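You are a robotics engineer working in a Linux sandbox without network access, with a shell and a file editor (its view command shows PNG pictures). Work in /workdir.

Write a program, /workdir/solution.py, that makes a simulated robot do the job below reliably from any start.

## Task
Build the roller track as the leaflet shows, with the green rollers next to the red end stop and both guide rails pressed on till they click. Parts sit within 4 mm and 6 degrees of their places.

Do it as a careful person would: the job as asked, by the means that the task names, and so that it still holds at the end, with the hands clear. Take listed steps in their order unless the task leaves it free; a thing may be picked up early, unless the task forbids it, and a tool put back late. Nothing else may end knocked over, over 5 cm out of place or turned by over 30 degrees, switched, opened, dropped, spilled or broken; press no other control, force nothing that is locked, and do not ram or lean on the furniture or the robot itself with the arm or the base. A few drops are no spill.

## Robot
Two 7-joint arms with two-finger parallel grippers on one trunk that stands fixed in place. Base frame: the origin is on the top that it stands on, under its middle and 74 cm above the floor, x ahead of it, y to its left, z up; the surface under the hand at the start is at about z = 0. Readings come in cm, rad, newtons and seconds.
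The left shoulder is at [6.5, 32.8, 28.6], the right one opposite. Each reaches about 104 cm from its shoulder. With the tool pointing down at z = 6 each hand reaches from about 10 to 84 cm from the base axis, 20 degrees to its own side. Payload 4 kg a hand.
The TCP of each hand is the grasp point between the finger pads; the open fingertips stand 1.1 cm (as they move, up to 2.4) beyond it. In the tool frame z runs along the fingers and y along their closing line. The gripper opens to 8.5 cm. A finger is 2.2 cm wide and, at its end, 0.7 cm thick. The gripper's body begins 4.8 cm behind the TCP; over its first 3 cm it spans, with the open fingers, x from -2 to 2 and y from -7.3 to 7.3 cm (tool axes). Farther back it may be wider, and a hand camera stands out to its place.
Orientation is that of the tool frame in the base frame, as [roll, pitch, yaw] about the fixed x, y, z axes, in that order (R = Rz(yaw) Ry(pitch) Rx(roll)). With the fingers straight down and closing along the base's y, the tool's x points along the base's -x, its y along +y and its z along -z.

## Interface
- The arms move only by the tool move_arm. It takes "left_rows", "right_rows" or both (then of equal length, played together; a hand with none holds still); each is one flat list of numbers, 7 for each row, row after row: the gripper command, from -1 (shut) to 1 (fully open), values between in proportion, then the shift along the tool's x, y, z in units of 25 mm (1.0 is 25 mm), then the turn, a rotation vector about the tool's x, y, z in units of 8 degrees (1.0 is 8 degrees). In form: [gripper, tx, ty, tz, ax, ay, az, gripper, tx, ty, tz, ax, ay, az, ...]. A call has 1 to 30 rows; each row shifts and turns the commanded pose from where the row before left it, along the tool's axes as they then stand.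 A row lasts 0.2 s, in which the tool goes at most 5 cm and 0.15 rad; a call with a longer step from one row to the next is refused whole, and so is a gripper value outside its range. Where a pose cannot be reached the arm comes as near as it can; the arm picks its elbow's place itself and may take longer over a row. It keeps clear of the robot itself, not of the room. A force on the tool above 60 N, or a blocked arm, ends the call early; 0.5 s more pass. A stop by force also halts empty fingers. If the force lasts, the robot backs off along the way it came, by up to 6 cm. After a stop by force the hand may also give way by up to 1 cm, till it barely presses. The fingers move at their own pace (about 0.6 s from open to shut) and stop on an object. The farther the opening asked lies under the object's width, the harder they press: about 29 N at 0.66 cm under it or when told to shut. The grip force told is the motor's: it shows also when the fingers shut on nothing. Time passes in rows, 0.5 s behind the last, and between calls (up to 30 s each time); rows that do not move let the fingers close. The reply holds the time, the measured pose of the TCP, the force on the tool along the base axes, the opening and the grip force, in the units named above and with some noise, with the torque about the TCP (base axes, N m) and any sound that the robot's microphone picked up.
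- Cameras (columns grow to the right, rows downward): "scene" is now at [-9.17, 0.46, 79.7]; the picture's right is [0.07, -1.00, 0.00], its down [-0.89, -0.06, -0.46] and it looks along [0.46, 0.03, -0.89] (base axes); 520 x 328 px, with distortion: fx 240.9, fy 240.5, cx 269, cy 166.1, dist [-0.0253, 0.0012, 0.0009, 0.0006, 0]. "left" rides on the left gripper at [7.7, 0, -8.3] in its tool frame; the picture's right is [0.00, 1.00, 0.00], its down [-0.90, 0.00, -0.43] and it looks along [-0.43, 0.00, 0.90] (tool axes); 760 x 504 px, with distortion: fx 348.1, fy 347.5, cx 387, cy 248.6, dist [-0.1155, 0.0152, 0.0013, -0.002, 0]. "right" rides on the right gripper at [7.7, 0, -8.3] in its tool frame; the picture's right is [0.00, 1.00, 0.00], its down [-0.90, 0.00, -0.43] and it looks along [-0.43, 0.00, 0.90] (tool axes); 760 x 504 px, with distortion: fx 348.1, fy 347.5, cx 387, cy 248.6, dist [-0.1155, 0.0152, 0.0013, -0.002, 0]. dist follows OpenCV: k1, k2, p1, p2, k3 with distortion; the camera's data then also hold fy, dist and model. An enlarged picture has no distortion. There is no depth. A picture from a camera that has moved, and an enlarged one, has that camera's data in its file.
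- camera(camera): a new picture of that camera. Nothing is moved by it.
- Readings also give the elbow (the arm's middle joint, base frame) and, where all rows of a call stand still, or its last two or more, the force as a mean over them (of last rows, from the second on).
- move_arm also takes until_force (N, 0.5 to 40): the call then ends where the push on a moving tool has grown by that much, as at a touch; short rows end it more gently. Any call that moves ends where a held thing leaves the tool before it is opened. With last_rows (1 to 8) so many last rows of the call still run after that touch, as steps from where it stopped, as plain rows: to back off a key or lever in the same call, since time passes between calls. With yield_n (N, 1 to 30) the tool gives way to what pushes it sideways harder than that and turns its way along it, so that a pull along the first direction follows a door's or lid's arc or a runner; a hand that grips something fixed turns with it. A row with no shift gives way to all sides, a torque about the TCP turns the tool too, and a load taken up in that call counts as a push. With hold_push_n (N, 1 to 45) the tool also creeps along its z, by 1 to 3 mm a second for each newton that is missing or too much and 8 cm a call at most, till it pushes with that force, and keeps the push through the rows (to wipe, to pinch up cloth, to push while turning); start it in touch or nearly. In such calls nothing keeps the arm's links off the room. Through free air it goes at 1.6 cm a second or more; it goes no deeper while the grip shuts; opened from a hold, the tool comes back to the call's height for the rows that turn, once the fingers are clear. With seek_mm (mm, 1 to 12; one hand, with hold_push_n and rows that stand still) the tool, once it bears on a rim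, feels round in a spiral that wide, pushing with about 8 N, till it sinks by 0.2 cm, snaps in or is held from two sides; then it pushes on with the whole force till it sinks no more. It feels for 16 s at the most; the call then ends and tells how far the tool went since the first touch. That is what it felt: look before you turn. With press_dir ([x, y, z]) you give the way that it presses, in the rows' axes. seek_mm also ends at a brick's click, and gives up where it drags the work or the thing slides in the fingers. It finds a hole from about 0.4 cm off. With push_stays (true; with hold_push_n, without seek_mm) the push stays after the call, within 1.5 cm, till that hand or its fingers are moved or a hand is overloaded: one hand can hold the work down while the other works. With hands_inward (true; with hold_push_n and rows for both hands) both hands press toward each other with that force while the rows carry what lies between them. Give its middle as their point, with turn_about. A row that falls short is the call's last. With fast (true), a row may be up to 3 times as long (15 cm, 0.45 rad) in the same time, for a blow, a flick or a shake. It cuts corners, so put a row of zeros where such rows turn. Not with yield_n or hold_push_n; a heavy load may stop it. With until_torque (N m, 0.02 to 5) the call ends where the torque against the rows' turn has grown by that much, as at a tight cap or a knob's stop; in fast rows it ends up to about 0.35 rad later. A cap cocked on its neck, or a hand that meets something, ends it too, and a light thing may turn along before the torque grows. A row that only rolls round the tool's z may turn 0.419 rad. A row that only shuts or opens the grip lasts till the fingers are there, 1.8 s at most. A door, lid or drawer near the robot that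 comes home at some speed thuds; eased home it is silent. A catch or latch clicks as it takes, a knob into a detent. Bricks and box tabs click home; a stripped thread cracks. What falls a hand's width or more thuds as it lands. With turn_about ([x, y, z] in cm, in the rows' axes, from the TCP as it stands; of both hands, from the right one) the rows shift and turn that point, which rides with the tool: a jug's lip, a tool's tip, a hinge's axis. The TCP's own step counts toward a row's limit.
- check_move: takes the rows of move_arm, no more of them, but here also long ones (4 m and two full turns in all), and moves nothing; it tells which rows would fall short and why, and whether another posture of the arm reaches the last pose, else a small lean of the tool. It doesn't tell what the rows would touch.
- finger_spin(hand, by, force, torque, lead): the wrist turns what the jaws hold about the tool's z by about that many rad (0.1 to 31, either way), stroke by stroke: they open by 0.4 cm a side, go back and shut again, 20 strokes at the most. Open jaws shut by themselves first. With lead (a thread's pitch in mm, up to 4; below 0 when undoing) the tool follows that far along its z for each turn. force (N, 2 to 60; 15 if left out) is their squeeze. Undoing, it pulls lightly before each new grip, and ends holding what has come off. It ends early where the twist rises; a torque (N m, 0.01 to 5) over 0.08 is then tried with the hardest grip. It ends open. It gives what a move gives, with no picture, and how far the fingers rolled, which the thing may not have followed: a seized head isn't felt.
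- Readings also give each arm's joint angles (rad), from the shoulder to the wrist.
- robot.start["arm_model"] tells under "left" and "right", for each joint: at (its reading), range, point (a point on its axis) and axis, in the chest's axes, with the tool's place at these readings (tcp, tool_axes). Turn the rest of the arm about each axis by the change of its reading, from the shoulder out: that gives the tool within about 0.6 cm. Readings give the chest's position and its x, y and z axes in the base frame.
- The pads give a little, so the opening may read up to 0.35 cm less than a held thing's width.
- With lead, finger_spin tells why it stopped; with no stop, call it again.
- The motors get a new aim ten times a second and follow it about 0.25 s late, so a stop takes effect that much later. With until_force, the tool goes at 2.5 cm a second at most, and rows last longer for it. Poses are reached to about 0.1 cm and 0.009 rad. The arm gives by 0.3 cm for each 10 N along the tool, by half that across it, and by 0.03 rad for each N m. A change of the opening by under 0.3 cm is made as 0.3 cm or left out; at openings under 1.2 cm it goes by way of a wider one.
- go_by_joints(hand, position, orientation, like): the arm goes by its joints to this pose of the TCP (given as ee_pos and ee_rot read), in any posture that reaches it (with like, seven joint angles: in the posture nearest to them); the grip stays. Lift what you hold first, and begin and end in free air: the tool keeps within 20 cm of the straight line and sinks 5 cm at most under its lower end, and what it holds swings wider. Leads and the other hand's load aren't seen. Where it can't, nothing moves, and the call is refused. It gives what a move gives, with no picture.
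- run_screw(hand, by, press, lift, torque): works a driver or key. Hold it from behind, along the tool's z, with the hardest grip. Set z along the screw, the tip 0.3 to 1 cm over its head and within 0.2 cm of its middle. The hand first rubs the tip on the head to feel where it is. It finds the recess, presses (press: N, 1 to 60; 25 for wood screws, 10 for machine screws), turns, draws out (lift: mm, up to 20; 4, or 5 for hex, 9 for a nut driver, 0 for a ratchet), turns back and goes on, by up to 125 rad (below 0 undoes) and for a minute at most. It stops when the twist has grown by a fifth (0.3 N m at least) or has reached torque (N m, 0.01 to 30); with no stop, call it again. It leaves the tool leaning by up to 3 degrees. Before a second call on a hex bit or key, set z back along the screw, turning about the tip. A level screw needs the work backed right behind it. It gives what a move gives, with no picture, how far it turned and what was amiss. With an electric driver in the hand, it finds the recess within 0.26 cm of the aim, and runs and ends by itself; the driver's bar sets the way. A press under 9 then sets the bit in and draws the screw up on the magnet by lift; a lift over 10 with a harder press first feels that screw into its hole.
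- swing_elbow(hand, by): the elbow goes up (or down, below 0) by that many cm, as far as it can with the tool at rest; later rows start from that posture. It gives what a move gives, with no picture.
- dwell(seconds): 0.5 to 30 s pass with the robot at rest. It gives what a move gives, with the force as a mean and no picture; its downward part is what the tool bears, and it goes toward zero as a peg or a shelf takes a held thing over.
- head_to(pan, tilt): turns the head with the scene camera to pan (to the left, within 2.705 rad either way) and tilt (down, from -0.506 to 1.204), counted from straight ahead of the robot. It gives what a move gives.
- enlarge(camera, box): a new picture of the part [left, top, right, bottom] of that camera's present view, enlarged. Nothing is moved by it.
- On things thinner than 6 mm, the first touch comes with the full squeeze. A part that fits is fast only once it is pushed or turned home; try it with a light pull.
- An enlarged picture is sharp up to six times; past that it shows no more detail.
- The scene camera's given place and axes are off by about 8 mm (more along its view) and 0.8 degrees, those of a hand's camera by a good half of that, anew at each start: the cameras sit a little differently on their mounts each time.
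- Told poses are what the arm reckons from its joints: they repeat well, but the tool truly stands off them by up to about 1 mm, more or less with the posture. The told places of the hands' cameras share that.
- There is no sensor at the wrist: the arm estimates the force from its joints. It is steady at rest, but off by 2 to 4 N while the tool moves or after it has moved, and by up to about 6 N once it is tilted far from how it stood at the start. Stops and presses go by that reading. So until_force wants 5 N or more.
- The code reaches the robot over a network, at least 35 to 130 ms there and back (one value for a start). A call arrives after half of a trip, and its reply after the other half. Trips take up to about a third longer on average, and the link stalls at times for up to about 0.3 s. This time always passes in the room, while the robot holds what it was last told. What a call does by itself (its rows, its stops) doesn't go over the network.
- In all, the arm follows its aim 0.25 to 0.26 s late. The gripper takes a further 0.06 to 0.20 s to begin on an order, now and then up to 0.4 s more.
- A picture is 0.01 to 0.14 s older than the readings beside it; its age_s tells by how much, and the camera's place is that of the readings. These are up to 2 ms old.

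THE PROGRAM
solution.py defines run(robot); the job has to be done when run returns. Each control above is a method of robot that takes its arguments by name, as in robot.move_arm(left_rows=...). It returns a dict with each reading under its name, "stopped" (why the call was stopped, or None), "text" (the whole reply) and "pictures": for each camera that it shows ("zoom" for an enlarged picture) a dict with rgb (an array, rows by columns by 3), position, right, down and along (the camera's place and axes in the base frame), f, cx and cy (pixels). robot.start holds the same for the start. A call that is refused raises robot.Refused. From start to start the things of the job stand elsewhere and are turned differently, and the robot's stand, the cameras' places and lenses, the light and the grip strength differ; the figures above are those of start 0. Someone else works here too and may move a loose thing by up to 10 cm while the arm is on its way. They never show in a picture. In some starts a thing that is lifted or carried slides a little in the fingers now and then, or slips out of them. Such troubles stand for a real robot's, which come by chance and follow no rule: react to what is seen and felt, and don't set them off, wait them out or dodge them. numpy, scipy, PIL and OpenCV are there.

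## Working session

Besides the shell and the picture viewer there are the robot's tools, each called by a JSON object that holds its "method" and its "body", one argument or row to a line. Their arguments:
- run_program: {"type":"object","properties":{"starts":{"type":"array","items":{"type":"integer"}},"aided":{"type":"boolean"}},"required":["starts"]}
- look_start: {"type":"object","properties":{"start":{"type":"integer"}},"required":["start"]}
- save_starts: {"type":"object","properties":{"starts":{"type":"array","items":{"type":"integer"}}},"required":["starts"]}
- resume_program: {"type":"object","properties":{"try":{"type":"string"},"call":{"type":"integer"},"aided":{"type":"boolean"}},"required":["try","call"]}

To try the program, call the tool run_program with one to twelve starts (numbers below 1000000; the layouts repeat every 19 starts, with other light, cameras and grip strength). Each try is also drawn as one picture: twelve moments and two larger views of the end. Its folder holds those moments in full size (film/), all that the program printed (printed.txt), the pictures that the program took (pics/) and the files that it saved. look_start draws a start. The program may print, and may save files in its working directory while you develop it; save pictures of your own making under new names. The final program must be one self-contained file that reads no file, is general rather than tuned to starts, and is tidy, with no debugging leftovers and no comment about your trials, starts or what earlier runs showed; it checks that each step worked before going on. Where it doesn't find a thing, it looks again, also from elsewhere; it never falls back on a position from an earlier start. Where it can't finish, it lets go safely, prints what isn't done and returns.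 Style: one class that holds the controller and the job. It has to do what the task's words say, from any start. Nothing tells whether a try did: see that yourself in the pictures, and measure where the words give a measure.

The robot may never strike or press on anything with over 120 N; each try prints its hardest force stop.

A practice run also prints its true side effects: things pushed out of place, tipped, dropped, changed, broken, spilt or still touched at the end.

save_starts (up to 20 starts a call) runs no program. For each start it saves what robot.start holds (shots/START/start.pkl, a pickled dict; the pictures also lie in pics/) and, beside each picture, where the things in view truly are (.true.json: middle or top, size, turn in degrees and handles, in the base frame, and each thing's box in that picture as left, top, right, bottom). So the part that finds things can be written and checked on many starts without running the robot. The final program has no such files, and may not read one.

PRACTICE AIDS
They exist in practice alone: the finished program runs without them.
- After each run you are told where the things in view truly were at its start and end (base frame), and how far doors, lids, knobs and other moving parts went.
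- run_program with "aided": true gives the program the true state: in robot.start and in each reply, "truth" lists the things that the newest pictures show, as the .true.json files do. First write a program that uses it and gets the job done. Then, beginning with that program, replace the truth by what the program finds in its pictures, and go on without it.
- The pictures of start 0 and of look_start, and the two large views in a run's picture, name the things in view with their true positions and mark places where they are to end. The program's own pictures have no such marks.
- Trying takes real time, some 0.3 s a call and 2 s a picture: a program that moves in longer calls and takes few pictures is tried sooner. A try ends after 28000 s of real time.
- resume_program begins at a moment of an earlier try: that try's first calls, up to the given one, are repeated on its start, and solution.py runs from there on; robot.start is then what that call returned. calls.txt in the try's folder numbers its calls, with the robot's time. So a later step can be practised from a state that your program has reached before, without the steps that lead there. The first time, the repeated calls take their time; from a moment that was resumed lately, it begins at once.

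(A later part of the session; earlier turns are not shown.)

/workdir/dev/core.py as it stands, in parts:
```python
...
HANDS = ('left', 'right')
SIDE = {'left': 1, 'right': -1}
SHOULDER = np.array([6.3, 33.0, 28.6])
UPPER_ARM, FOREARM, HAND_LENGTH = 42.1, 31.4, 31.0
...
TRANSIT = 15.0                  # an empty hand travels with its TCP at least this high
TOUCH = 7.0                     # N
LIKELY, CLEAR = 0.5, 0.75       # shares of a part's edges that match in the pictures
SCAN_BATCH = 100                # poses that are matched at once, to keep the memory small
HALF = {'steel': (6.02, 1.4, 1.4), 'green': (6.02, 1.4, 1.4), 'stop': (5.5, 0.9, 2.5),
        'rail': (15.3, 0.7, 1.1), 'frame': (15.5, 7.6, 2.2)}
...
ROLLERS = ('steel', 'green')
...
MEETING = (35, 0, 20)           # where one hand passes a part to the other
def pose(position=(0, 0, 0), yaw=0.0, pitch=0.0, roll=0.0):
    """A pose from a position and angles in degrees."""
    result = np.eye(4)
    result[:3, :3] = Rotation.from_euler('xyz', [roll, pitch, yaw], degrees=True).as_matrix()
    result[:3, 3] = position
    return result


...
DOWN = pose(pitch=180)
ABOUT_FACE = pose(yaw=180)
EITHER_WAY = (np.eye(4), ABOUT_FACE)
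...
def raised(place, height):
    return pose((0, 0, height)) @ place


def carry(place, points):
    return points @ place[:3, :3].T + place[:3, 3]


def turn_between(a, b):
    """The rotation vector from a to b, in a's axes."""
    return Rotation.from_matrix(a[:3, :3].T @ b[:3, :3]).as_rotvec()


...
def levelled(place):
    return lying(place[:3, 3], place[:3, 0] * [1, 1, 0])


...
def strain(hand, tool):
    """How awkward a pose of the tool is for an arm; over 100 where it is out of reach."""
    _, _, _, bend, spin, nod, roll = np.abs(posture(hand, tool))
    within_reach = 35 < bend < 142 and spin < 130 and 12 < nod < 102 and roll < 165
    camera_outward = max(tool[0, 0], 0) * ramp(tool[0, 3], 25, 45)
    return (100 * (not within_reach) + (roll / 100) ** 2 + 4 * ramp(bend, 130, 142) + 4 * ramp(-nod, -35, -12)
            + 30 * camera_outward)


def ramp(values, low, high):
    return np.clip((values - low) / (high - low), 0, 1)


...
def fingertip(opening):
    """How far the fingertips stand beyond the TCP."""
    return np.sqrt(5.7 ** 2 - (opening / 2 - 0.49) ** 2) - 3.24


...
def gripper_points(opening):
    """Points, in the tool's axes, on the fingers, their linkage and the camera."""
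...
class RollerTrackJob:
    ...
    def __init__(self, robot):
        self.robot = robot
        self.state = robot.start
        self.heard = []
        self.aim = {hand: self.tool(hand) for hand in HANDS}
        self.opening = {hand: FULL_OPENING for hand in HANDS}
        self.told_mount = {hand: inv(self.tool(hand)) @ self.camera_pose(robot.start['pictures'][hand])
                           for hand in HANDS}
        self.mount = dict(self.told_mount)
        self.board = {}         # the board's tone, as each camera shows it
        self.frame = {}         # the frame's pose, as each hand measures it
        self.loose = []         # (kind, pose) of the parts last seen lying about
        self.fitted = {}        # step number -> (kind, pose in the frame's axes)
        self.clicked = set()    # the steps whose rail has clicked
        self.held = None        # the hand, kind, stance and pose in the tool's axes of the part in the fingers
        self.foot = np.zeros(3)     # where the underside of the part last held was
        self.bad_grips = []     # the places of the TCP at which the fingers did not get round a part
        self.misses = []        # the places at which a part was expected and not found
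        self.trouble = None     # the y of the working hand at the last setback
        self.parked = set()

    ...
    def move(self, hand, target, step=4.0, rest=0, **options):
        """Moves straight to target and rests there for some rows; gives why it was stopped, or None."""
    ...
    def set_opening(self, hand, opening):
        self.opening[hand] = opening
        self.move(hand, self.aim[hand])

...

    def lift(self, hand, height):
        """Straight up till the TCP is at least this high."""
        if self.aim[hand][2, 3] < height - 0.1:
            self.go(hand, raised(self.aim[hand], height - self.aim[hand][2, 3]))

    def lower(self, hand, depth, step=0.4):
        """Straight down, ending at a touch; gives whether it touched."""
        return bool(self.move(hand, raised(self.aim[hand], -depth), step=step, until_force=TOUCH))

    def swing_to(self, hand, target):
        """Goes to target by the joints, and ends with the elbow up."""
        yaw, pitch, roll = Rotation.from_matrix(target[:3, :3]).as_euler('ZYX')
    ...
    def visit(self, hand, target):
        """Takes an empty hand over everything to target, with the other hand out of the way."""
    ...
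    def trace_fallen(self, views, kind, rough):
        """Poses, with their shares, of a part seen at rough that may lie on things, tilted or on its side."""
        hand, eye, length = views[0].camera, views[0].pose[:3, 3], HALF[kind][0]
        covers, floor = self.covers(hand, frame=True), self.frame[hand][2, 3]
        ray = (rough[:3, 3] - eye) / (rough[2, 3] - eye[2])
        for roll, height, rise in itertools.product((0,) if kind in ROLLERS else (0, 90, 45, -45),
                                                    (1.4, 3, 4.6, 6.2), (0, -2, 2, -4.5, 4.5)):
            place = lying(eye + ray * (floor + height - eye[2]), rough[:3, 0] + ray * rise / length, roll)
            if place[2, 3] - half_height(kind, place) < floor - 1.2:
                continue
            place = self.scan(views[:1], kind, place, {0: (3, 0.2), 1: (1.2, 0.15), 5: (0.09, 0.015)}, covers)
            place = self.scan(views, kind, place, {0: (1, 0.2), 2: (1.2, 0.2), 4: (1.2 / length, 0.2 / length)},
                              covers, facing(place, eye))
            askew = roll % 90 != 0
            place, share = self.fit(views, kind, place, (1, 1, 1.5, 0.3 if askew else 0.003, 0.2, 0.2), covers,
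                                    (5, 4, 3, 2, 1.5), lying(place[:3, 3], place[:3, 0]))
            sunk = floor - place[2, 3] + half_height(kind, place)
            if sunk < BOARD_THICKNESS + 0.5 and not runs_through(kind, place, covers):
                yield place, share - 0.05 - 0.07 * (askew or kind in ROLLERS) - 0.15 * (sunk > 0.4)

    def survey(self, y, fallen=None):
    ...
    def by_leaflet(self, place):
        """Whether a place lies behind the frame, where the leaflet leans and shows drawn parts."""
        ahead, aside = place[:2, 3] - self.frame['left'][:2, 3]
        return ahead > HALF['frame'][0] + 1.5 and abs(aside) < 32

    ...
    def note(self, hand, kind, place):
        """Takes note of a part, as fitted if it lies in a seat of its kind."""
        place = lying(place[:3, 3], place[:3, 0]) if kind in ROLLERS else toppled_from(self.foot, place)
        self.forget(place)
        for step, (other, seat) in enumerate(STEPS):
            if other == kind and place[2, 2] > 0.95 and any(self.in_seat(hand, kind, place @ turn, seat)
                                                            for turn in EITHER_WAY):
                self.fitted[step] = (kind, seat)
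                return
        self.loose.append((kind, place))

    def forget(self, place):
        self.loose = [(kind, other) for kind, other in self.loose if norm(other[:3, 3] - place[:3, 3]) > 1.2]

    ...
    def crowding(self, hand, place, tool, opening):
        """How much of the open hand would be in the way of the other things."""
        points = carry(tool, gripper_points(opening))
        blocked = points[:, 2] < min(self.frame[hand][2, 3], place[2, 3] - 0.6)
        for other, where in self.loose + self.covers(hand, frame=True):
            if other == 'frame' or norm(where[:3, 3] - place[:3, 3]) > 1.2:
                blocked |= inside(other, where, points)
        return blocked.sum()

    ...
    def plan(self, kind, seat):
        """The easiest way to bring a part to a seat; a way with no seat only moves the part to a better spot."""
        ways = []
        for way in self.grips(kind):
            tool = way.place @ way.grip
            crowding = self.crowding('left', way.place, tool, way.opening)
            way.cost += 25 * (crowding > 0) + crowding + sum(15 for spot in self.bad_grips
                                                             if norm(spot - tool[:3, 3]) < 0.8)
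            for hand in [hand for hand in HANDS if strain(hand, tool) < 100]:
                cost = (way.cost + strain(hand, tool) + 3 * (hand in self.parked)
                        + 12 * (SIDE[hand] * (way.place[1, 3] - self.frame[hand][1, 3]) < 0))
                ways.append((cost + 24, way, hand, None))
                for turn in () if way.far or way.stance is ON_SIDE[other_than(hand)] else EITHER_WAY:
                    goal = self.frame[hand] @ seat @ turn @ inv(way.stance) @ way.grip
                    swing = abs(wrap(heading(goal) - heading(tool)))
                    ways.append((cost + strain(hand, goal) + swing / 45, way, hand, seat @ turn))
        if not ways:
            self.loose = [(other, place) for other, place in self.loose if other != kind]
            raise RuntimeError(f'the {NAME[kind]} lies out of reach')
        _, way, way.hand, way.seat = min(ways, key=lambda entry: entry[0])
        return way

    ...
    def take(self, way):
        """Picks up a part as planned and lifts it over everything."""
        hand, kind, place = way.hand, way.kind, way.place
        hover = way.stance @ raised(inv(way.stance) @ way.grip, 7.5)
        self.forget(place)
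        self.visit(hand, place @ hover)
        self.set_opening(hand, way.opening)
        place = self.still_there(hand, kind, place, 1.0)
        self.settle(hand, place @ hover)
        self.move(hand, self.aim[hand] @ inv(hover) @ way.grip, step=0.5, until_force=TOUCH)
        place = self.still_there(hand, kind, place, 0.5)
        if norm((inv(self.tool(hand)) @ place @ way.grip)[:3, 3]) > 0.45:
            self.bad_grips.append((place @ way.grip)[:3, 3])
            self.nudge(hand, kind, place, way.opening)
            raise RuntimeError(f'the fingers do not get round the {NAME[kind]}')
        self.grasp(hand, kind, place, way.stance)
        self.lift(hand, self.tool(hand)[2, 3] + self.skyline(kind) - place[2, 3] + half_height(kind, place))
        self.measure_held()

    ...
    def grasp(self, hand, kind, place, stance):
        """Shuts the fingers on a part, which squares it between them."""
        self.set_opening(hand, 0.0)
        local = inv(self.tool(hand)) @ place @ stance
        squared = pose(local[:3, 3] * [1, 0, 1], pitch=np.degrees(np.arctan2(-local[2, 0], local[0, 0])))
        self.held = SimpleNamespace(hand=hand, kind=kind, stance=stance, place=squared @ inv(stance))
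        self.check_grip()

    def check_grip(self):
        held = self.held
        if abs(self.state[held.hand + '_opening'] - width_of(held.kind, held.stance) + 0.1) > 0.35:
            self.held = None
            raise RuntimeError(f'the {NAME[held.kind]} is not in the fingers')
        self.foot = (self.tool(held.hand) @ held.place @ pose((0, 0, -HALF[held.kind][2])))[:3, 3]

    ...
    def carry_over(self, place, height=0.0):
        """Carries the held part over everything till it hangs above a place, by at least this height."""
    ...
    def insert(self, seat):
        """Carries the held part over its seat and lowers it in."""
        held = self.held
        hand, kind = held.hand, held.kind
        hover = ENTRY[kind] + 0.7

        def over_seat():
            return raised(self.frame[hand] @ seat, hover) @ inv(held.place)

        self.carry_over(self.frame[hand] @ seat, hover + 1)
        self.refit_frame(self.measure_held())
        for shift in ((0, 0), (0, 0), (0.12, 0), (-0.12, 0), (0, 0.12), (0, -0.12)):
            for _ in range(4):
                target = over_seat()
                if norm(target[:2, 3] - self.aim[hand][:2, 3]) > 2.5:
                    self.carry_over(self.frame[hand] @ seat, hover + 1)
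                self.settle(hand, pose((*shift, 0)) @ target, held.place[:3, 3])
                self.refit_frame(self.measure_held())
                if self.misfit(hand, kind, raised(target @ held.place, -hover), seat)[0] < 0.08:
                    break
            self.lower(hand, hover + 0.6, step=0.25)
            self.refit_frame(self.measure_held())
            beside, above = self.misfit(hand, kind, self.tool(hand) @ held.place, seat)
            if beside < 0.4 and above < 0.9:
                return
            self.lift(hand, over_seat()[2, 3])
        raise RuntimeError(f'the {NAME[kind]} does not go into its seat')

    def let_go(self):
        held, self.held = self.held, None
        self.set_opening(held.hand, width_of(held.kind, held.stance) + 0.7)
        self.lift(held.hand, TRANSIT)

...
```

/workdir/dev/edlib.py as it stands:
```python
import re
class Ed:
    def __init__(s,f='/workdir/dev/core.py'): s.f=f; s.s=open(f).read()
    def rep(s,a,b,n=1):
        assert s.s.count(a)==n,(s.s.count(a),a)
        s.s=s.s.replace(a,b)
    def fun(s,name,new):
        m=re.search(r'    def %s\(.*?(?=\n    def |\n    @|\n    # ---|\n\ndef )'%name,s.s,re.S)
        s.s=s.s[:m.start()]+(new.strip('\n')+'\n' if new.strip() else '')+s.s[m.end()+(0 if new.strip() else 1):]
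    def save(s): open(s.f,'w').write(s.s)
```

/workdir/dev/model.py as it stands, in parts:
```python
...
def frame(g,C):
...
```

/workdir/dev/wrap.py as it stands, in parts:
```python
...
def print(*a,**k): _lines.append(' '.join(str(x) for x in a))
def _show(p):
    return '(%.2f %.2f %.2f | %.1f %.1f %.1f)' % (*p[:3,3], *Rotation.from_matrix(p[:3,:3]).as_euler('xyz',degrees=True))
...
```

```bash
cd /workdir/dev && cat > t54.py <<'E'
from off import *
import re
def d(p,o): 
    q=carry(p,gripper_points(o)); return np.min(norm(np.c_[q[:,0],abs(q[:,1])]-SHOULDER[:2],axis=1)).round(1)
for name,(x,y,z,r,p,w) in dict(bad104=(21.73,34.66,13.2,22.7,21.3,-69),bad107=(21.03,37.84,12.51,25.3,19.9,-70),bad101=(21.56,37.96,12.67,23.9,20.5,-74.6),bad108=(23.59,37.65,12.59,22.1,20.6,-89.2),bad109=(21.81,35.89,12.69,20.0,20.4,-86.8),ok103=(23.17,33.23,8.51,26.9,21.1,-83.3)).items():
    T=pose((x,y,z),w,p,r)@DOWN; wr=T[:3,3]-31*T[:3,2]
    print(name,d(T,1.8),wr.round(1),norm(wr[:2]-SHOULDER[:2]).round(1))
E
python3 t54.py; cd ..; for s in 107 109; do grep -A14 "ASIDE" runs/039_start$s/log.txt | grep -E "^  \[" | grep -v PIC| cut -c1-200; echo; done; for s in 107 101 108 109; do grep -B1 "no spot" runs/039_start$s/log.txt | head -1 | sed 's/.*j=//' ; done
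```

```text
bad104 8.0 [14.3 20.7 39.8] 14.7
bad107 7.3 [11.8 24.3 38.9] 10.3
bad101 7.9 [12.1 25.1 39.2] 9.8
bad108 9.6 [12.1 27.4 39.5] 8.1
bad109 7.8 [11.8 25.2 40. ] 9.6
ok103 8.7 [10.4 21.7 34.3] 12.0
  [237] t=387.5 go_by_joints left (40.05 44.04 26.07 | -0.2 -0.1 90.2) F[0.1, 0.6, -1.7] o=8.53 g=0.1 j=[-16, 9, 2, 104, 0, 65, 108]
  [238] t=390.8 go_by_joints right (36.71 -31.01 24.15 | -0.1 0.1 -118.3) F[-0.3, 0.0, 0.3] o=4.52 g=0.0 j=[-1, 4, -5, 114, 0, 60, 57]
  [239] t=394.2 go_by_joints right (33.46 -18.02 22.31 | -0.0 -0.1 -146.4) F[0.6, 0.4, -0.8] o=4.52 g=0.1 j=[26, 6, -1, 116, 0, 57, 4]
  [240] t=397.4 go_by_joints right (30.12 -5.10 20.49 | 0.1 -0.2 -174.5) F[0.7, 0.5, 0.2] o=4.52 g=0.1 j=[47, 15, -1, 109, 0, 55, -44]
  [241] t=400.4 go_by_joints right (26.76 7.94 18.63 | 0.2 -0.2 157.0) F[1.9, -1.8, -2.7] o=4.52 g=0.1 j=[62, 27, 0, 94, 0, 58, -85]
  [242] t=403.0 go_by_joints right (23.53 20.89 16.79 | 0.1 -0.2 128.8) F[0.7, 0.4, -0.4] o=4.52 g=0.2 j=[72, 41, 1, 72, 0, 66, -122]
  [243] t=405.5 go_by_joints right (20.18 33.87 14.97 | 0.1 0.0 100.4) F[0.6, -1.7, -1.0] o=4.52 g=0.1 j=[78, 61, 1, 33, -1, 85, -156]
  [244] t=407.7 move_arm right (20.21 33.82 11.00 | 0.1 0.0 100.5) F[1.3, -0.2, -0.4] o=4.52 g=0.0 j=[78, 62, 1, 37, -1, 79, -156]
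  [250] t=414.8 move_arm right (20.31 33.88 3.53 | 0.1 0.1 100.5) F[-0.9, 0.4, -0.3] o=6.4 g=0.0 j=[78, 67, 2, 42, -2, 70, -156]

  [222] t=360.5 go_by_joints left (29.27 39.39 18.02 | 0.1 -14.7 178.4) F[0.7, 0.5, -2.0] o=8.53 g=0.0 j=[-11, 12, 0, 121, 3, 60, 11]
  [223] t=363.2 go_by_joints left (19.59 39.90 14.99 | -0.3 -29.7 -92.0) F[0.7, -2.9, 0.1] o=8.53 g=0.0 j=[-56, 14, 1, 135, -17, 57, -16]
  [224] t=365.4 move_arm left (19.57 39.82 11.04 | -0.3 -29.8 -92.2) F[0.7, -2.8, 0.2] o=8.53 g=0.0 j=[-56, 22, 1, 138, -19, 47, -12]
  [228] t=371.4 move_arm left (19.63 39.67 3.52 | -0.4 -29.8 -92.2) F[0.5, -2.1, -0.9] o=6.45 g=0.1 j=[-58, 37, -2, 141, -26, 29, -4]
  [233] t=378.6 go_by_joints left (20.12 26.81 10.73 | -0.2 -29.4 178.8) F[-0.4, 0.5, -3.4] o=5.0 g=41.5 j=[12, 25, 0, 132, -6, 52, -5]
  [234] t=381.7 go_by_joints left (20.44 13.87 11.27 | 0.0 -29.4 89.4) F[0.1, 0.6, -2.0] o=5.0 g=41.8 j=[65, 29, -2, 119, 13, 59, 12]
  [235] t=384.4 go_by_joints left (20.81 0.97 11.88 | -0.1 -29.3 -0.4) F[2.1, -0.2, -2.5] o=5.0 g=41.2 j=[90, 24, 0, 128, 50, 39, 46]
  [236] t=389.7 move_arm left (20.92 1.00 3.58 | -0.2 -29.7 -0.1) F[1.5, -0.5, 0.3] o=5.0 g=41.2 j=[96, 38, 8, 131, 68, 26, 23] TOUCH

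[92, 48, 15, 75, 7, 28, 15] right hand out of reach, approached as far as the arm can: row 4 (row 4: the arm would meet the other arm; short by 0.4 cm and 0.035 rad)
[91, 49, 15, 73, 7, 30, 11] right hand out of reach, approached as far as the arm can: row 4 (row 4: the arm would meet the other arm; short by 0.7 cm and 0.052 rad)
[94, 52, 20, 67, 4, 39, 0] right hand out of reach, approached as far as the arm can: row 4 (row 4: the arm would meet the other arm; short by 0.8 cm and 0.087 rad)
[94, 49, 19, 73, 3, 35, 2] right hand out of reach, approached as far as the arm can: row 4 (row 4: the arm would meet the other arm; short by 1.6 cm and 0.105 rad)
```

```bash
cd /workdir/dev && python3 - <<'E'
from edlib import *
e=Ed()
e.rep('''    camera_outward = max(tool[0, 0], 0) * ramp(tool[0, 3], 25, 45)
    return (100 * (not within_reach) + (roll / 100) ** 2 + 4 * ramp(bend, 130, 142) + 4 * ramp(-nod, -35, -12)
            + 30 * camera_outward)
''','''    camera_outward = max(tool[0, 0], 0) * ramp(tool[0, 3], 25, 45)
    from_other_arm = norm(tool[:2, 3] - HAND_LENGTH * tool[:2, 2] - SHOULDER[:2] * [1, -SIDE[hand]])
    return (100 * (not within_reach) + (roll / 100) ** 2 + 4 * ramp(bend, 130, 142) + 4 * ramp(-nod, -35, -12)
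            + 30 * camera_outward + 30 * ramp(-from_other_arm, -17, -9))
''')
e.fun('lift','''
    def lift(self, hand, height):
        """Up till the TCP is at least this high: straight or, where the arm cannot, toward the middle."""
        if self.aim[hand][2, 3] < height - 0.1:
            target = raised(self.aim[hand], height - self.aim[hand][2, 3])
            stopped = self.move(hand, target)
            if stopped == 'out of reach':
                stopped = self.move(hand, pose(np.clip(MEETING - target[:3, 3], -3, 3) * [1, 1, 0]) @ target)
            if stopped:
                raise RuntimeError(f'the {hand} hand was stopped: {stopped}')
''')
e.rep('''        """How much of the open hand would be in the way of the other things."""''','''        """How much of the hand would be in the way of the other things or of the arms' bases."""''')
e.rep('''        blocked = points[:, 2] < min(self.frame[hand][2, 3], place[2, 3] - 0.6)
''','''        blocked = points[:, 2] < min(self.frame[hand][2, 3], place[2, 3] - 0.6)
        blocked |= norm(np.abs(points[:, :2]) - SHOULDER[:2], axis=1) < 8.5
''')
e.rep('''        self.bad_grips = []     # the places of the TCP at which the fingers did not get round a part
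''','''        self.bad_grips = []     # the poses of the tool in which a part was not got hold of
''')
e.rep('''            way.cost += 25 * (crowding > 0) + crowding + sum(15 for spot in self.bad_grips
                                                             if norm(spot - tool[:3, 3]) < 0.8)
''','''            way.cost += 25 * (crowding > 0) + crowding
            way.cost += sum(10 + 10 * (norm(turn_between(tried, tool)) < 0.1) for tried in self.bad_grips
                            if norm(tried[:3, 3] - tool[:3, 3]) < 0.8)
''')
e.rep('''        self.forget(place)
        self.visit(hand, place @ hover)
''','''        self.forget(place)
        self.bad_grips.append(place @ way.grip)
        self.visit(hand, place @ hover)
''')
e.rep('''            self.bad_grips.append((place @ way.grip)[:3, 3])
            self.nudge(hand, kind, place, way.opening)
''','''            self.nudge(kind, place, way.opening)
''')
e.rep('''        self.grasp(hand, kind, place, way.stance)
''','''        self.grasp(hand, kind, place, way.stance)
        self.bad_grips.pop()
''')
e.fun('nudge','''
    def nudge(self, kind, place, opening):
        """Moves a part with the shut fingertips toward the side that has more room.

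        A roller is rolled from above; a block is pushed askew at one end, which swings that end out.
        """
        ways = []
        for hand, turn, side in itertools.product(HANDS, EITHER_WAY, (-1, 1)):
            level = levelled(place) @ turn
            if kind in ROLLERS:
                tip, stroke = (0, -0.3 * side, HALF[kind][1] - 1), (0, 3 * side, -0.2)
            else:
                end = -HALF[kind][0] * (inv(level) @ place @ turn)[:3, 0]
                tip, stroke = end - (1.8, 0, 0.4), (2.8, 2.3 * side, 0)
            tool = raised(level @ pose(tip) @ DOWN, fingertip(0))
            cost = (self.crowding(hand, place, level @ pose((0, 2 * side, 1.5)) @ DOWN, opening)
                    + 5 * self.crowding(hand, place, tool, 0) + strain(hand, tool) + 5 * (hand in self.parked)
                    + 30 * self.by_leaflet(tool))
            ways.append((cost, hand, tool, level[:3, :3] @ stroke))
        _, hand, tool, stroke = min(ways, key=lambda way: way[0])
        self.visit(hand, raised(tool, 7))
        self.set_opening(hand, 0.0)
        self.lower(hand, 7)
        self.move(hand, pose(stroke) @ self.aim[hand], step=0.5, until_force=2 * TOUCH)
''')
e.rep("if beside < 0.4 and above < 0.9:","if beside < 0.4 and above < 1.15:")
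e.rep('''        for roll, height, rise in itertools.product((0,) if kind in ROLLERS else (0, 90, 45, -45),
                                                    (1.4, 3, 4.6, 6.2), (0, -2, 2, -4.5, 4.5)):
''','''        for rise, height, roll in itertools.product((0, -2, 2, -4.5, 4.5), (1.4, 3, 4.6, 6.2),
                                                    (0,) if kind in ROLLERS else (0, 90, 45, -45)):
''')
e.rep('''                yield place, share - 0.05 - 0.07 * (askew or kind in ROLLERS) - 0.15 * (sunk > 0.4)
''','''                share -= 0.05 + 0.07 * (askew or kind in ROLLERS) + 0.15 * (sunk > 0.4)
                yield place, share
                if share > SURE:
                    return
''')
e.rep("LIKELY, CLEAR = 0.5, 0.75       # shares of a part's edges that match in the pictures","LIKELY, CLEAR, SURE = 0.5, 0.75, 0.85       # shares of a part's edges that match in the pictures")
e.save()
E
cd .. && grep -h -E "^      (stop|rail|steel|green) .*(ok|NO)" runs/041_start108/log.txt runs/039_start10[389]/log.txt | awk '$0 ~ /\| -?(8|9)[0-9]\.[0-9] /' | cut -c1-90 | head -40
```

```text
      rail (33.50 -12.75 1.93 | 90.0 -0.2 -0.0) share 0.74 col 1.00 ok
      rail (33.50 -12.75 1.93 | 90.0 0.1 -0.1) share 0.72 col 1.00 ok
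      rail (33.54 -12.78 1.89 | 90.0 0.3 -0.1) share 0.75 col 1.00 ok
      stop (28.37 33.17 2.44 | 88.7 1.1 88.2) share 0.64 col 1.00 ok
      stop (28.22 33.13 2.38 | 88.6 1.0 88.3) share 0.78 col 1.00 ok
      stop (28.26 33.18 2.32 | 88.6 0.9 88.3) share 0.61 col 1.00 ok
      stop (43.87 0.23 5.31 | 85.4 -33.0 103.8) share 0.76 col 1.00 ok
      rail (52.43 24.24 4.41 | 90.2 -10.6 177.0) share 0.42 col 0.00 NO
      stop (27.45 37.44 2.17 | 90.1 -0.0 84.8) share 0.79 col 1.00 ok
      stop (39.52 3.81 2.12 | 90.1 -0.1 -0.9) share 0.88 col 1.00 ok
      stop (39.51 3.73 2.10 | 90.3 -0.1 -0.9) share 0.81 col 1.00 ok
      stop (39.51 3.70 2.09 | 90.2 0.1 -0.9) share 0.77 col 1.00 ok
      stop (39.51 3.63 2.11 | 90.0 0.0 -1.0) share 0.80 col 1.00 ok
      stop (39.52 3.58 2.01 | 90.0 -0.2 -0.9) share 0.79 col 1.00 ok
      stop (39.49 3.54 2.15 | 90.4 0.1 -1.0) share 0.76 col 1.00 ok
      stop (39.51 3.56 2.15 | 90.1 0.1 -1.0) share 0.76 col 1.00 ok
      stop (39.51 3.49 2.11 | 90.3 0.1 -1.0) share 0.78 col 1.00 ok
      stop (39.52 3.48 2.08 | 90.2 -0.1 -0.9) share 0.80 col 1.00 ok
      stop (19.44 36.27 2.02 | 90.1 -0.6 87.5) share 0.80 col 1.00 ok
      stop (24.59 1.39 2.07 | 90.0 -0.1 -3.1) share 0.08 col 0.00 NO
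      stop (21.39 -3.49 2.05 | 90.0 -0.2 -3.2) share 0.77 col 1.00 ok
      stop (29.87 2.38 2.14 | 90.0 -0.1 165.8) share 0.79 col 1.00 ok
```

```bash
cd /workdir/dev && python3 - <<'E'
from edlib import *
e=Ed()
e.rep('''        for rise, height, roll in itertools.product((0, -2, 2, -4.5, 4.5), (1.4, 3, 4.6, 6.2),
                                                    (0,) if kind in ROLLERS else (0, 90, 45, -45)):
''','''        for roll, height, rise in itertools.product((0,) if kind in ROLLERS else (0, 90, 45, -45),
                                                    (1.4, 3, 4.6, 6.2), (0, -2, 2, -4.5, 4.5)):
''')
e.rep('''                share -= 0.05 + 0.07 * (askew or kind in ROLLERS) + 0.15 * (sunk > 0.4)
                yield place, share
                if share > SURE:
                    return
''','''                yield place, share - 0.05 - 0.07 * (askew or kind in ROLLERS) - 0.15 * (sunk > 0.4)
''')
e.rep("LIKELY, CLEAR, SURE = 0.5, 0.75, 0.85       # shares","LIKELY, CLEAR = 0.5, 0.75       # shares")
e.save()
E
cat > drop4.py <<'E'

N_DROPS=2; CPU_LIMIT=1100
class _Drop(_Dev):
    """drops the end stop at its place, and lays parts against the frame's wall"""
    count={}
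    def attempt(self, action, *a, tries=8): return super().attempt(action,*a,tries=tries+3)
    def survey(self,*a,**k):
        if _tm.process_time()>CPU_LIMIT: raise LookupError('CPU')
        return super().survey(*a,**k)
    def against_wall(self,rng):
        held=self.held; hand,kind=held.hand,held.kind; frame=self.frame[hand]
        side=-1 if hand=='right' else 1
        y=side*(7.6+HALF[kind][1]+2*HALF[kind][2]+(0.5 if kind=='stop' else 1.3))
        spot=frame@pose((0,y,HALF[kind][2]))
        if spot[:3,0]@(self.tool(hand)@held.place)[:3,0]<-0.5: spot=spot@ABOUT_FACE
        self.carry_over(spot); self.lower(hand,15); self.let_go()
        self.set_opening(hand,0.0)
        self.visit(hand,frame@pose((0,y+side*2.4,2*HALF[kind][2]-0.4+fingertip(0)))@DOWN)
        self.move(hand,pose((0,-side*(4.5 if kind=='stop' else 2.6),0))@self.aim[hand],step=0.5,until_force=15)
        self.lift(hand,TRANSIT); self.foot=spot[:3,3]
        print('  DROP',kind,'wall'); raise RuntimeError('forced '+kind)
    def insert(self, seat):
        held=self.held; hand,kind=held.hand,held.kind
        n=self.count[kind]=self.count.get(kind,0)+1
        rng=np.random.default_rng(n+10*int(abs(self.robot.start['pictures']['scene']['position'][0])*1000))
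        if (kind,n) in (('rail',1),('stop',N_DROPS+1)): self.against_wall(rng)
        if kind!='stop' or n>N_DROPS: return super().insert(seat)
        spot=pose((26.5,self.frame[hand][1,3]+20,10.4),-90)
        if n>1:
            if strain(hand,spot@inv(held.place))>strain(hand,spot@ABOUT_FACE@inv(held.place)): spot=spot@ABOUT_FACE
            self.carry_over(spot); self.check_grip()
        self.move(hand,self.aim[hand]@held.place@pose(roll=rng.choice((-1,1))*rng.uniform(5,11),pitch=rng.uniform(-8,8))@inv(held.place))
        self.held=None; self.set_opening(hand,4.5)
        print('  DROP',kind,_show(self.tool(hand)@DOWN),'foot',self.foot.round(1))
        raise RuntimeError('forced '+kind)
    def nudge(self,*a):
        print('  NUDGE'); super().nudge(*a)
    def look(self,camera):
        self.seen_truth[:]=[k for k in self.seen_truth if 'stop' not in k[0]]+[k for k in self.seen_truth if 'stop' in k[0]][-1:]
        return super().look(camera)
_CLS=_Drop
E
cd .. && cat dev/core.py dev/wrap.py dev/drop4.py > solution.py && python3 -c "import solution"; awk 'length>120' dev/core.py
```

```text
(no output)
```

{"method": "run_program", "body": {
  "starts": [107,103,108,104],
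  "aided": true
}}

```text
start 107: the program ran to its end; ended at 686 s after 308 calls; force stops 0; side effects: none; picture: runs/042_start107/film.png
truly, at the start (base frame, cm): steel roller middle [32.5, 35.0, 2.6], turned 0.0 degrees; steel roller middle [44.5, 35.0, 2.6], turned 0.0 degrees; steel roller middle [32.5, -29.5, 2.6], turned 0.0 degrees; steel roller middle [44.5, -29.5, 2.6], turned 0.0 degrees; green brake roller middle [38.5, 35.0, 2.6], turned 0.0 degrees; green brake roller middle [38.5, -29.5, 2.6], turned 0.0 degrees; end stop middle [26.5, 35.0, 3.7], turned 0.0 degrees; guide rail middle [33.5, -14.5, 2.3], turned 0.0 degrees; guide rail middle [33.5, -18.9, 2.3], turned 0.0 degrees; brown work board middle [32.5, 5.0, 0.9], turned -90.0 degrees; leaflet middle [59.9, 8.0, 13.3], turned -90.0 degrees; track frame middle [32.5, 15.0, 4.1], turned 0.0 degrees; bundle of card pads middle [60.6, 57.0, 1.4], turned -87.0 degrees
truly, at the end (base frame, cm): steel roller middle [34.7, 15.0, 4.6], turned 0.0 degrees; steel roller middle [30.3, 15.0, 4.6], turned 0.0 degrees; steel roller middle [25.9, 15.0, 4.6], turned 0.0 degrees; steel roller middle [21.5, 15.0, 4.6], turned 0.0 degrees; green brake roller middle [39.1, 15.0, 4.6], turned 0.0 degrees; green brake roller middle [43.5, 15.0, 4.6], turned 0.0 degrees; end stop middle [30.2, 35.3, 2.6], turned 0.0 degrees; guide rail middle [33.5, -14.5, 2.3], turned 0.0 degrees; guide rail middle [33.5, -18.9, 2.3], turned 0.0 degrees; orange t-shirt middle [59.7, -34.8, 4.0], its own corners (two of the hem, then the upper outer ends) [[55.3, -35.4, 0.6], [59.8, -35.5, 0.5], [65.2, -42.5, 0.5], [58.4, -23.7, 0.5]], the middle of its top edge [64.4, -33.2, 0.6], 19%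 lying open; white clothes tub middle [59.9, -34.0, 3.8], turned -90.0 degrees; bundle of card pads middle [60.6, 57.0, 1.4], turned -87.0 degrees; track frame middle [32.5, 15.0, 4.1], turned 0.0 degrees; leaflet middle [59.9, 8.0, 13.3], turned -90.0 degrees
Setback: the right hand was stopped: stopped (right hand): the held thing left the tool; the commanded pose is
Setback: the steel roller is not in the fingers
Setback: the left hand was stopped: stopped (left hand): the held thing left the tool; the commanded pose is n
Setback: the steel roller is not in the fingers
Setback: the right hand was stopped: stopped in row 2 (right hand): the held thing left the tool; the commande
Setback: the green roller is not in the fingers
Setback: forced stop
Setback: the end stop is not where it was
Giving up: CPU
Not done: end stop of step 7, guide rail of step 8, guide rail of step 9
calls 308 pics 91 t 685.8 cpu 1317 maxelb 39.38

start 103: the program ran to its end; ended at 740 s after 357 calls; force stops 0; side effects: none; picture: runs/042_start103/film.png
truly, at the start (base frame, cm): steel roller middle [32.5, 30.0, 2.6], turned 0.0 degrees; steel roller middle [44.5, 30.0, 2.6], turned 0.0 degrees; steel roller middle [32.5, -34.5, 2.6], turned 0.0 degrees; steel roller middle [44.5, -34.5, 2.6], turned 0.0 degrees; green brake roller middle [38.5, 30.0, 2.6], turned 0.0 degrees; green brake roller middle [38.5, -34.5, 2.6], turned 0.0 degrees; end stop middle [26.5, 30.0, 3.7], turned 0.0 degrees; guide rail middle [33.5, -19.5, 2.3], turned 0.0 degrees; guide rail middle [33.5, -23.9, 2.3], turned 0.0 degrees; leaflet middle [59.9, 3.0, 13.3], turned -90.0 degrees; brown work board middle [32.5, 0.0, 0.9], turned -90.0 degrees; track frame middle [32.5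, 10.0, 4.1], turned 0.0 degrees; bundle of card pads middle [60.6, 52.0, 1.4], turned -87.0 degrees; orange t-shirt middle [59.7, -39.8, 4.0], its own corners (two of the hem, then the upper outer ends) [[55.3, -40.4, 0.6], [59.8, -40.5, 0.5], [65.2, -47.5, 0.5], [58.4, -28.7, 0.5]], the middle of its top edge [64.4, -38.2, 0.6], 19% lying open; white clothes tub middle [59.9, -39.0, 3.8], turned -90.0 degrees
truly, at the end (base frame, cm): steel roller middle [30.2, 9.9, 4.6], turned 0.0 degrees; steel roller middle [25.8, 10.0, 4.6], turned 0.0 degrees; steel roller middle [34.7, 10.0, 4.6], turned 0.0 degrees; steel roller middle [21.5, 9.9, 4.6], turned 0.0 degrees; green brake roller middle [43.4, 10.0, 4.6], turned 0.0 degrees; green brake roller middle [39.1, 10.0, 4.6], turned 0.0 degrees; end stop middle [29.9, 29.9, 2.6], turned 180.0 degrees; guide rail middle [33.5, -19.5, 2.3], turned 0.0 degrees; guide rail middle [33.5, -23.9, 2.3], turned 0.0 degrees; orange t-shirt middle [59.7, -39.8, 4.0], its own corners (two of the hem, then the upper outer ends) [[55.3, -40.4, 0.6], [59.8, -40.5, 0.5], [65.2, -47.5, 0.5], [58.4, -28.7, 0.5]], the middle of its top edge [64.4, -38.2, 0.6], 19% lying open; white clothes tub middle [59.9, -39.0, 3.8], turned -90.0 degrees; bundle of card pads middle [60.6, 52.0, 1.4], turned -87.0 degrees; track frame middle [32.5, 10.0, 4.1], turned 0.0 degrees
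Setback: forced stop
Setback: forced stop
Setback: the end stop is not where it was
Giving up: CPU
Not done: end stop of step 7, guide rail of step 8, guide rail of step 9
calls 357 pics 82 t 739.6 cpu 1217 maxelb 35.81

start 108: the program ran to its end; ended at 1563 s after 802 calls; force stops 0; side effects: none; picture: runs/042_start108/film.png
truly, at the start (base frame, cm): steel roller middle [32.5, 35.0, 2.6], turned 0.0 degrees; steel roller middle [44.5, 35.0, 2.6], turned 0.0 degrees; steel roller middle [32.5, -29.5, 2.6], turned 0.0 degrees; steel roller middle [44.5, -29.5, 2.6], turned 0.0 degrees; green brake roller middle [38.5, 35.0, 2.6], turned 0.0 degrees; green brake roller middle [38.5, -29.5, 2.6], turned 0.0 degrees; end stop middle [26.5, 35.0, 3.7], turned 0.0 degrees; guide rail middle [33.5, -14.5, 2.3], turned 0.0 degrees; guide rail middle [33.5, -18.9, 2.3], turned 0.0 degrees; brown work board middle [32.5, 5.0, 0.9], turned -90.0 degrees; track frame middle [32.5, 15.0, 4.1], turned 0.0 degrees; leaflet middle [59.9, 8.0, 13.3], turned -90.0 degrees; bundle of card pads middle [60.6, 57.0, 1.4], turned -87.0 degrees
truly, at the end (base frame, cm): steel roller middle [34.7, 14.9, 4.6], turned 0.0 degrees; steel roller middle [30.2, 14.9, 4.6], turned 0.0 degrees; steel roller middle [25.9, 15.0, 4.6], turned 0.0 degrees; steel roller middle [21.5, 15.0, 4.6], turned 0.0 degrees; green brake roller middle [39.0, 14.9, 4.6], turned 0.0 degrees; green brake roller middle [43.4, 14.9, 4.6], turned 0.0 degrees; end stop middle [46.7, 15.0, 6.7], turned 0.0 degrees; guide rail middle [32.5, 8.0, 6.7], turned -180.0 degrees; guide rail middle [32.5, 21.8, 6.7], turned 0.0 degrees; orange t-shirt middle [59.7, -34.7, 4.0],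 its own corners (two of the hem, then the upper outer ends) [[55.3, -35.4, 0.6], [59.8, -35.5, 0.5], [65.2, -42.5, 0.5], [58.4, -23.7, 0.5]], the middle of its top edge [64.4, -33.2, 0.6], 19% lying open; white clothes tub middle [59.9, -34.0, 3.8], turned -90.0 degrees; bundle of card pads middle [60.6, 57.0, 1.4], turned -87.0 degrees; track frame middle [32.5, 14.9, 4.1], turned 0.0 degrees; leaflet middle [59.9, 8.0, 13.3], turned -90.0 degrees
Setback: forced stop
Setback: forced stop
Setback: forced stop
Setback: the fingers do not get round the end stop
Setback: the fingers do not get round the end stop
Setback: forced rail
Setback: the fingers do not get round the guide rail
Setback: the guide rail did not click and has been turned over
The roller track is built.
calls 802 pics 153 t 1563.0 cpu 312 maxelb 53.89

start 104: the program ran to its end; ended at 1564 s after 810 calls; force stops 0; side effects: none; picture: runs/042_start104/film.png
truly, at the start (base frame, cm): steel roller middle [32.5, 35.0, 2.6], turned 0.0 degrees; steel roller middle [44.5, 35.0, 2.6], turned 0.0 degrees; steel roller middle [32.5, -29.5, 2.6], turned 0.0 degrees; steel roller middle [44.5, -29.5, 2.6], turned 0.0 degrees; green brake roller middle [38.5, 35.0, 2.6], turned 0.0 degrees; green brake roller middle [38.5, -29.5, 2.6], turned 0.0 degrees; end stop middle [26.5, 35.0, 3.7], turned 0.0 degrees; guide rail middle [33.5, -14.5, 2.3], turned 0.0 degrees; guide rail middle [33.5, -18.9, 2.3], turned 0.0 degrees; leaflet middle [59.9, 8.0, 13.3], turned -90.0 degrees; brown work board middle [32.5, 5.0, 0.9], turned -90.0 degrees; bundle of card pads middle [60.6, 57.0, 1.4], turned -87.0 degrees; track frame middle [32.5, 15.0, 4.1], turned 0.0 degrees; orange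 t-shirt middle [59.7, -34.8, 4.0], its own corners (two of the hem, then the upper outer ends) [[55.3, -35.4, 0.6], [59.8, -35.5, 0.5], [65.2, -42.5, 0.5], [58.4, -23.7, 0.5]], the middle of its top edge [64.4, -33.2, 0.6], 19% lying open; white clothes tub middle [59.9, -34.0, 3.8], turned -90.0 degrees
truly, at the end (base frame, cm): steel roller middle [34.6, 14.9, 4.6], turned 0.0 degrees; steel roller middle [30.2, 15.0, 4.6], turned 0.0 degrees; steel roller middle [25.8, 14.9, 4.6], turned 0.0 degrees; steel roller middle [21.4, 14.9, 4.6], turned 0.0 degrees; green brake roller middle [39.0, 14.9, 4.6], turned 0.0 degrees; green brake roller middle [43.5, 14.9, 4.6], turned 0.0 degrees; end stop middle [46.8, 14.9, 6.7], turned 0.0 degrees; guide rail middle [32.5, 8.0, 6.7], turned 180.0 degrees; guide rail middle [32.5, 21.8, 6.7], turned 0.0 degrees; orange t-shirt middle [59.7, -34.8, 4.0], its own corners (two of the hem, then the upper outer ends) [[55.3, -35.4, 0.6], [59.8, -35.5, 0.5], [65.2, -42.5, 0.5], [58.4, -23.7, 0.5]], the middle of its top edge [64.4, -33.2, 0.6], 19% lying open; white clothes tub middle [59.9, -34.0, 3.8], turned -90.0 degrees; bundle of card pads middle [60.6, 57.0, 1.4], turned -87.0 degrees; track frame middle [32.5, 14.9, 4.1], turned 0.0 degrees; leaflet middle [59.9, 8.0, 13.3], turned -90.0 degrees
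Setback: the green roller is not where it was
Setback: forced stop
Setback: forced stop
Setback: forced stop
Setback: the fingers do not get round the end stop
Setback: the fingers do not get round the end stop
Setback: the fingers do not get round the end stop
Setback: the fingers do not get round the end stop
Setback: forced rail
Setback: the fingers do not get round the guide rail
Setback: the guide rail did not click and has been turned over
The roller track is built.
calls 810 pics 157 t 1564.1 cpu 695 maxelb 53.89
```

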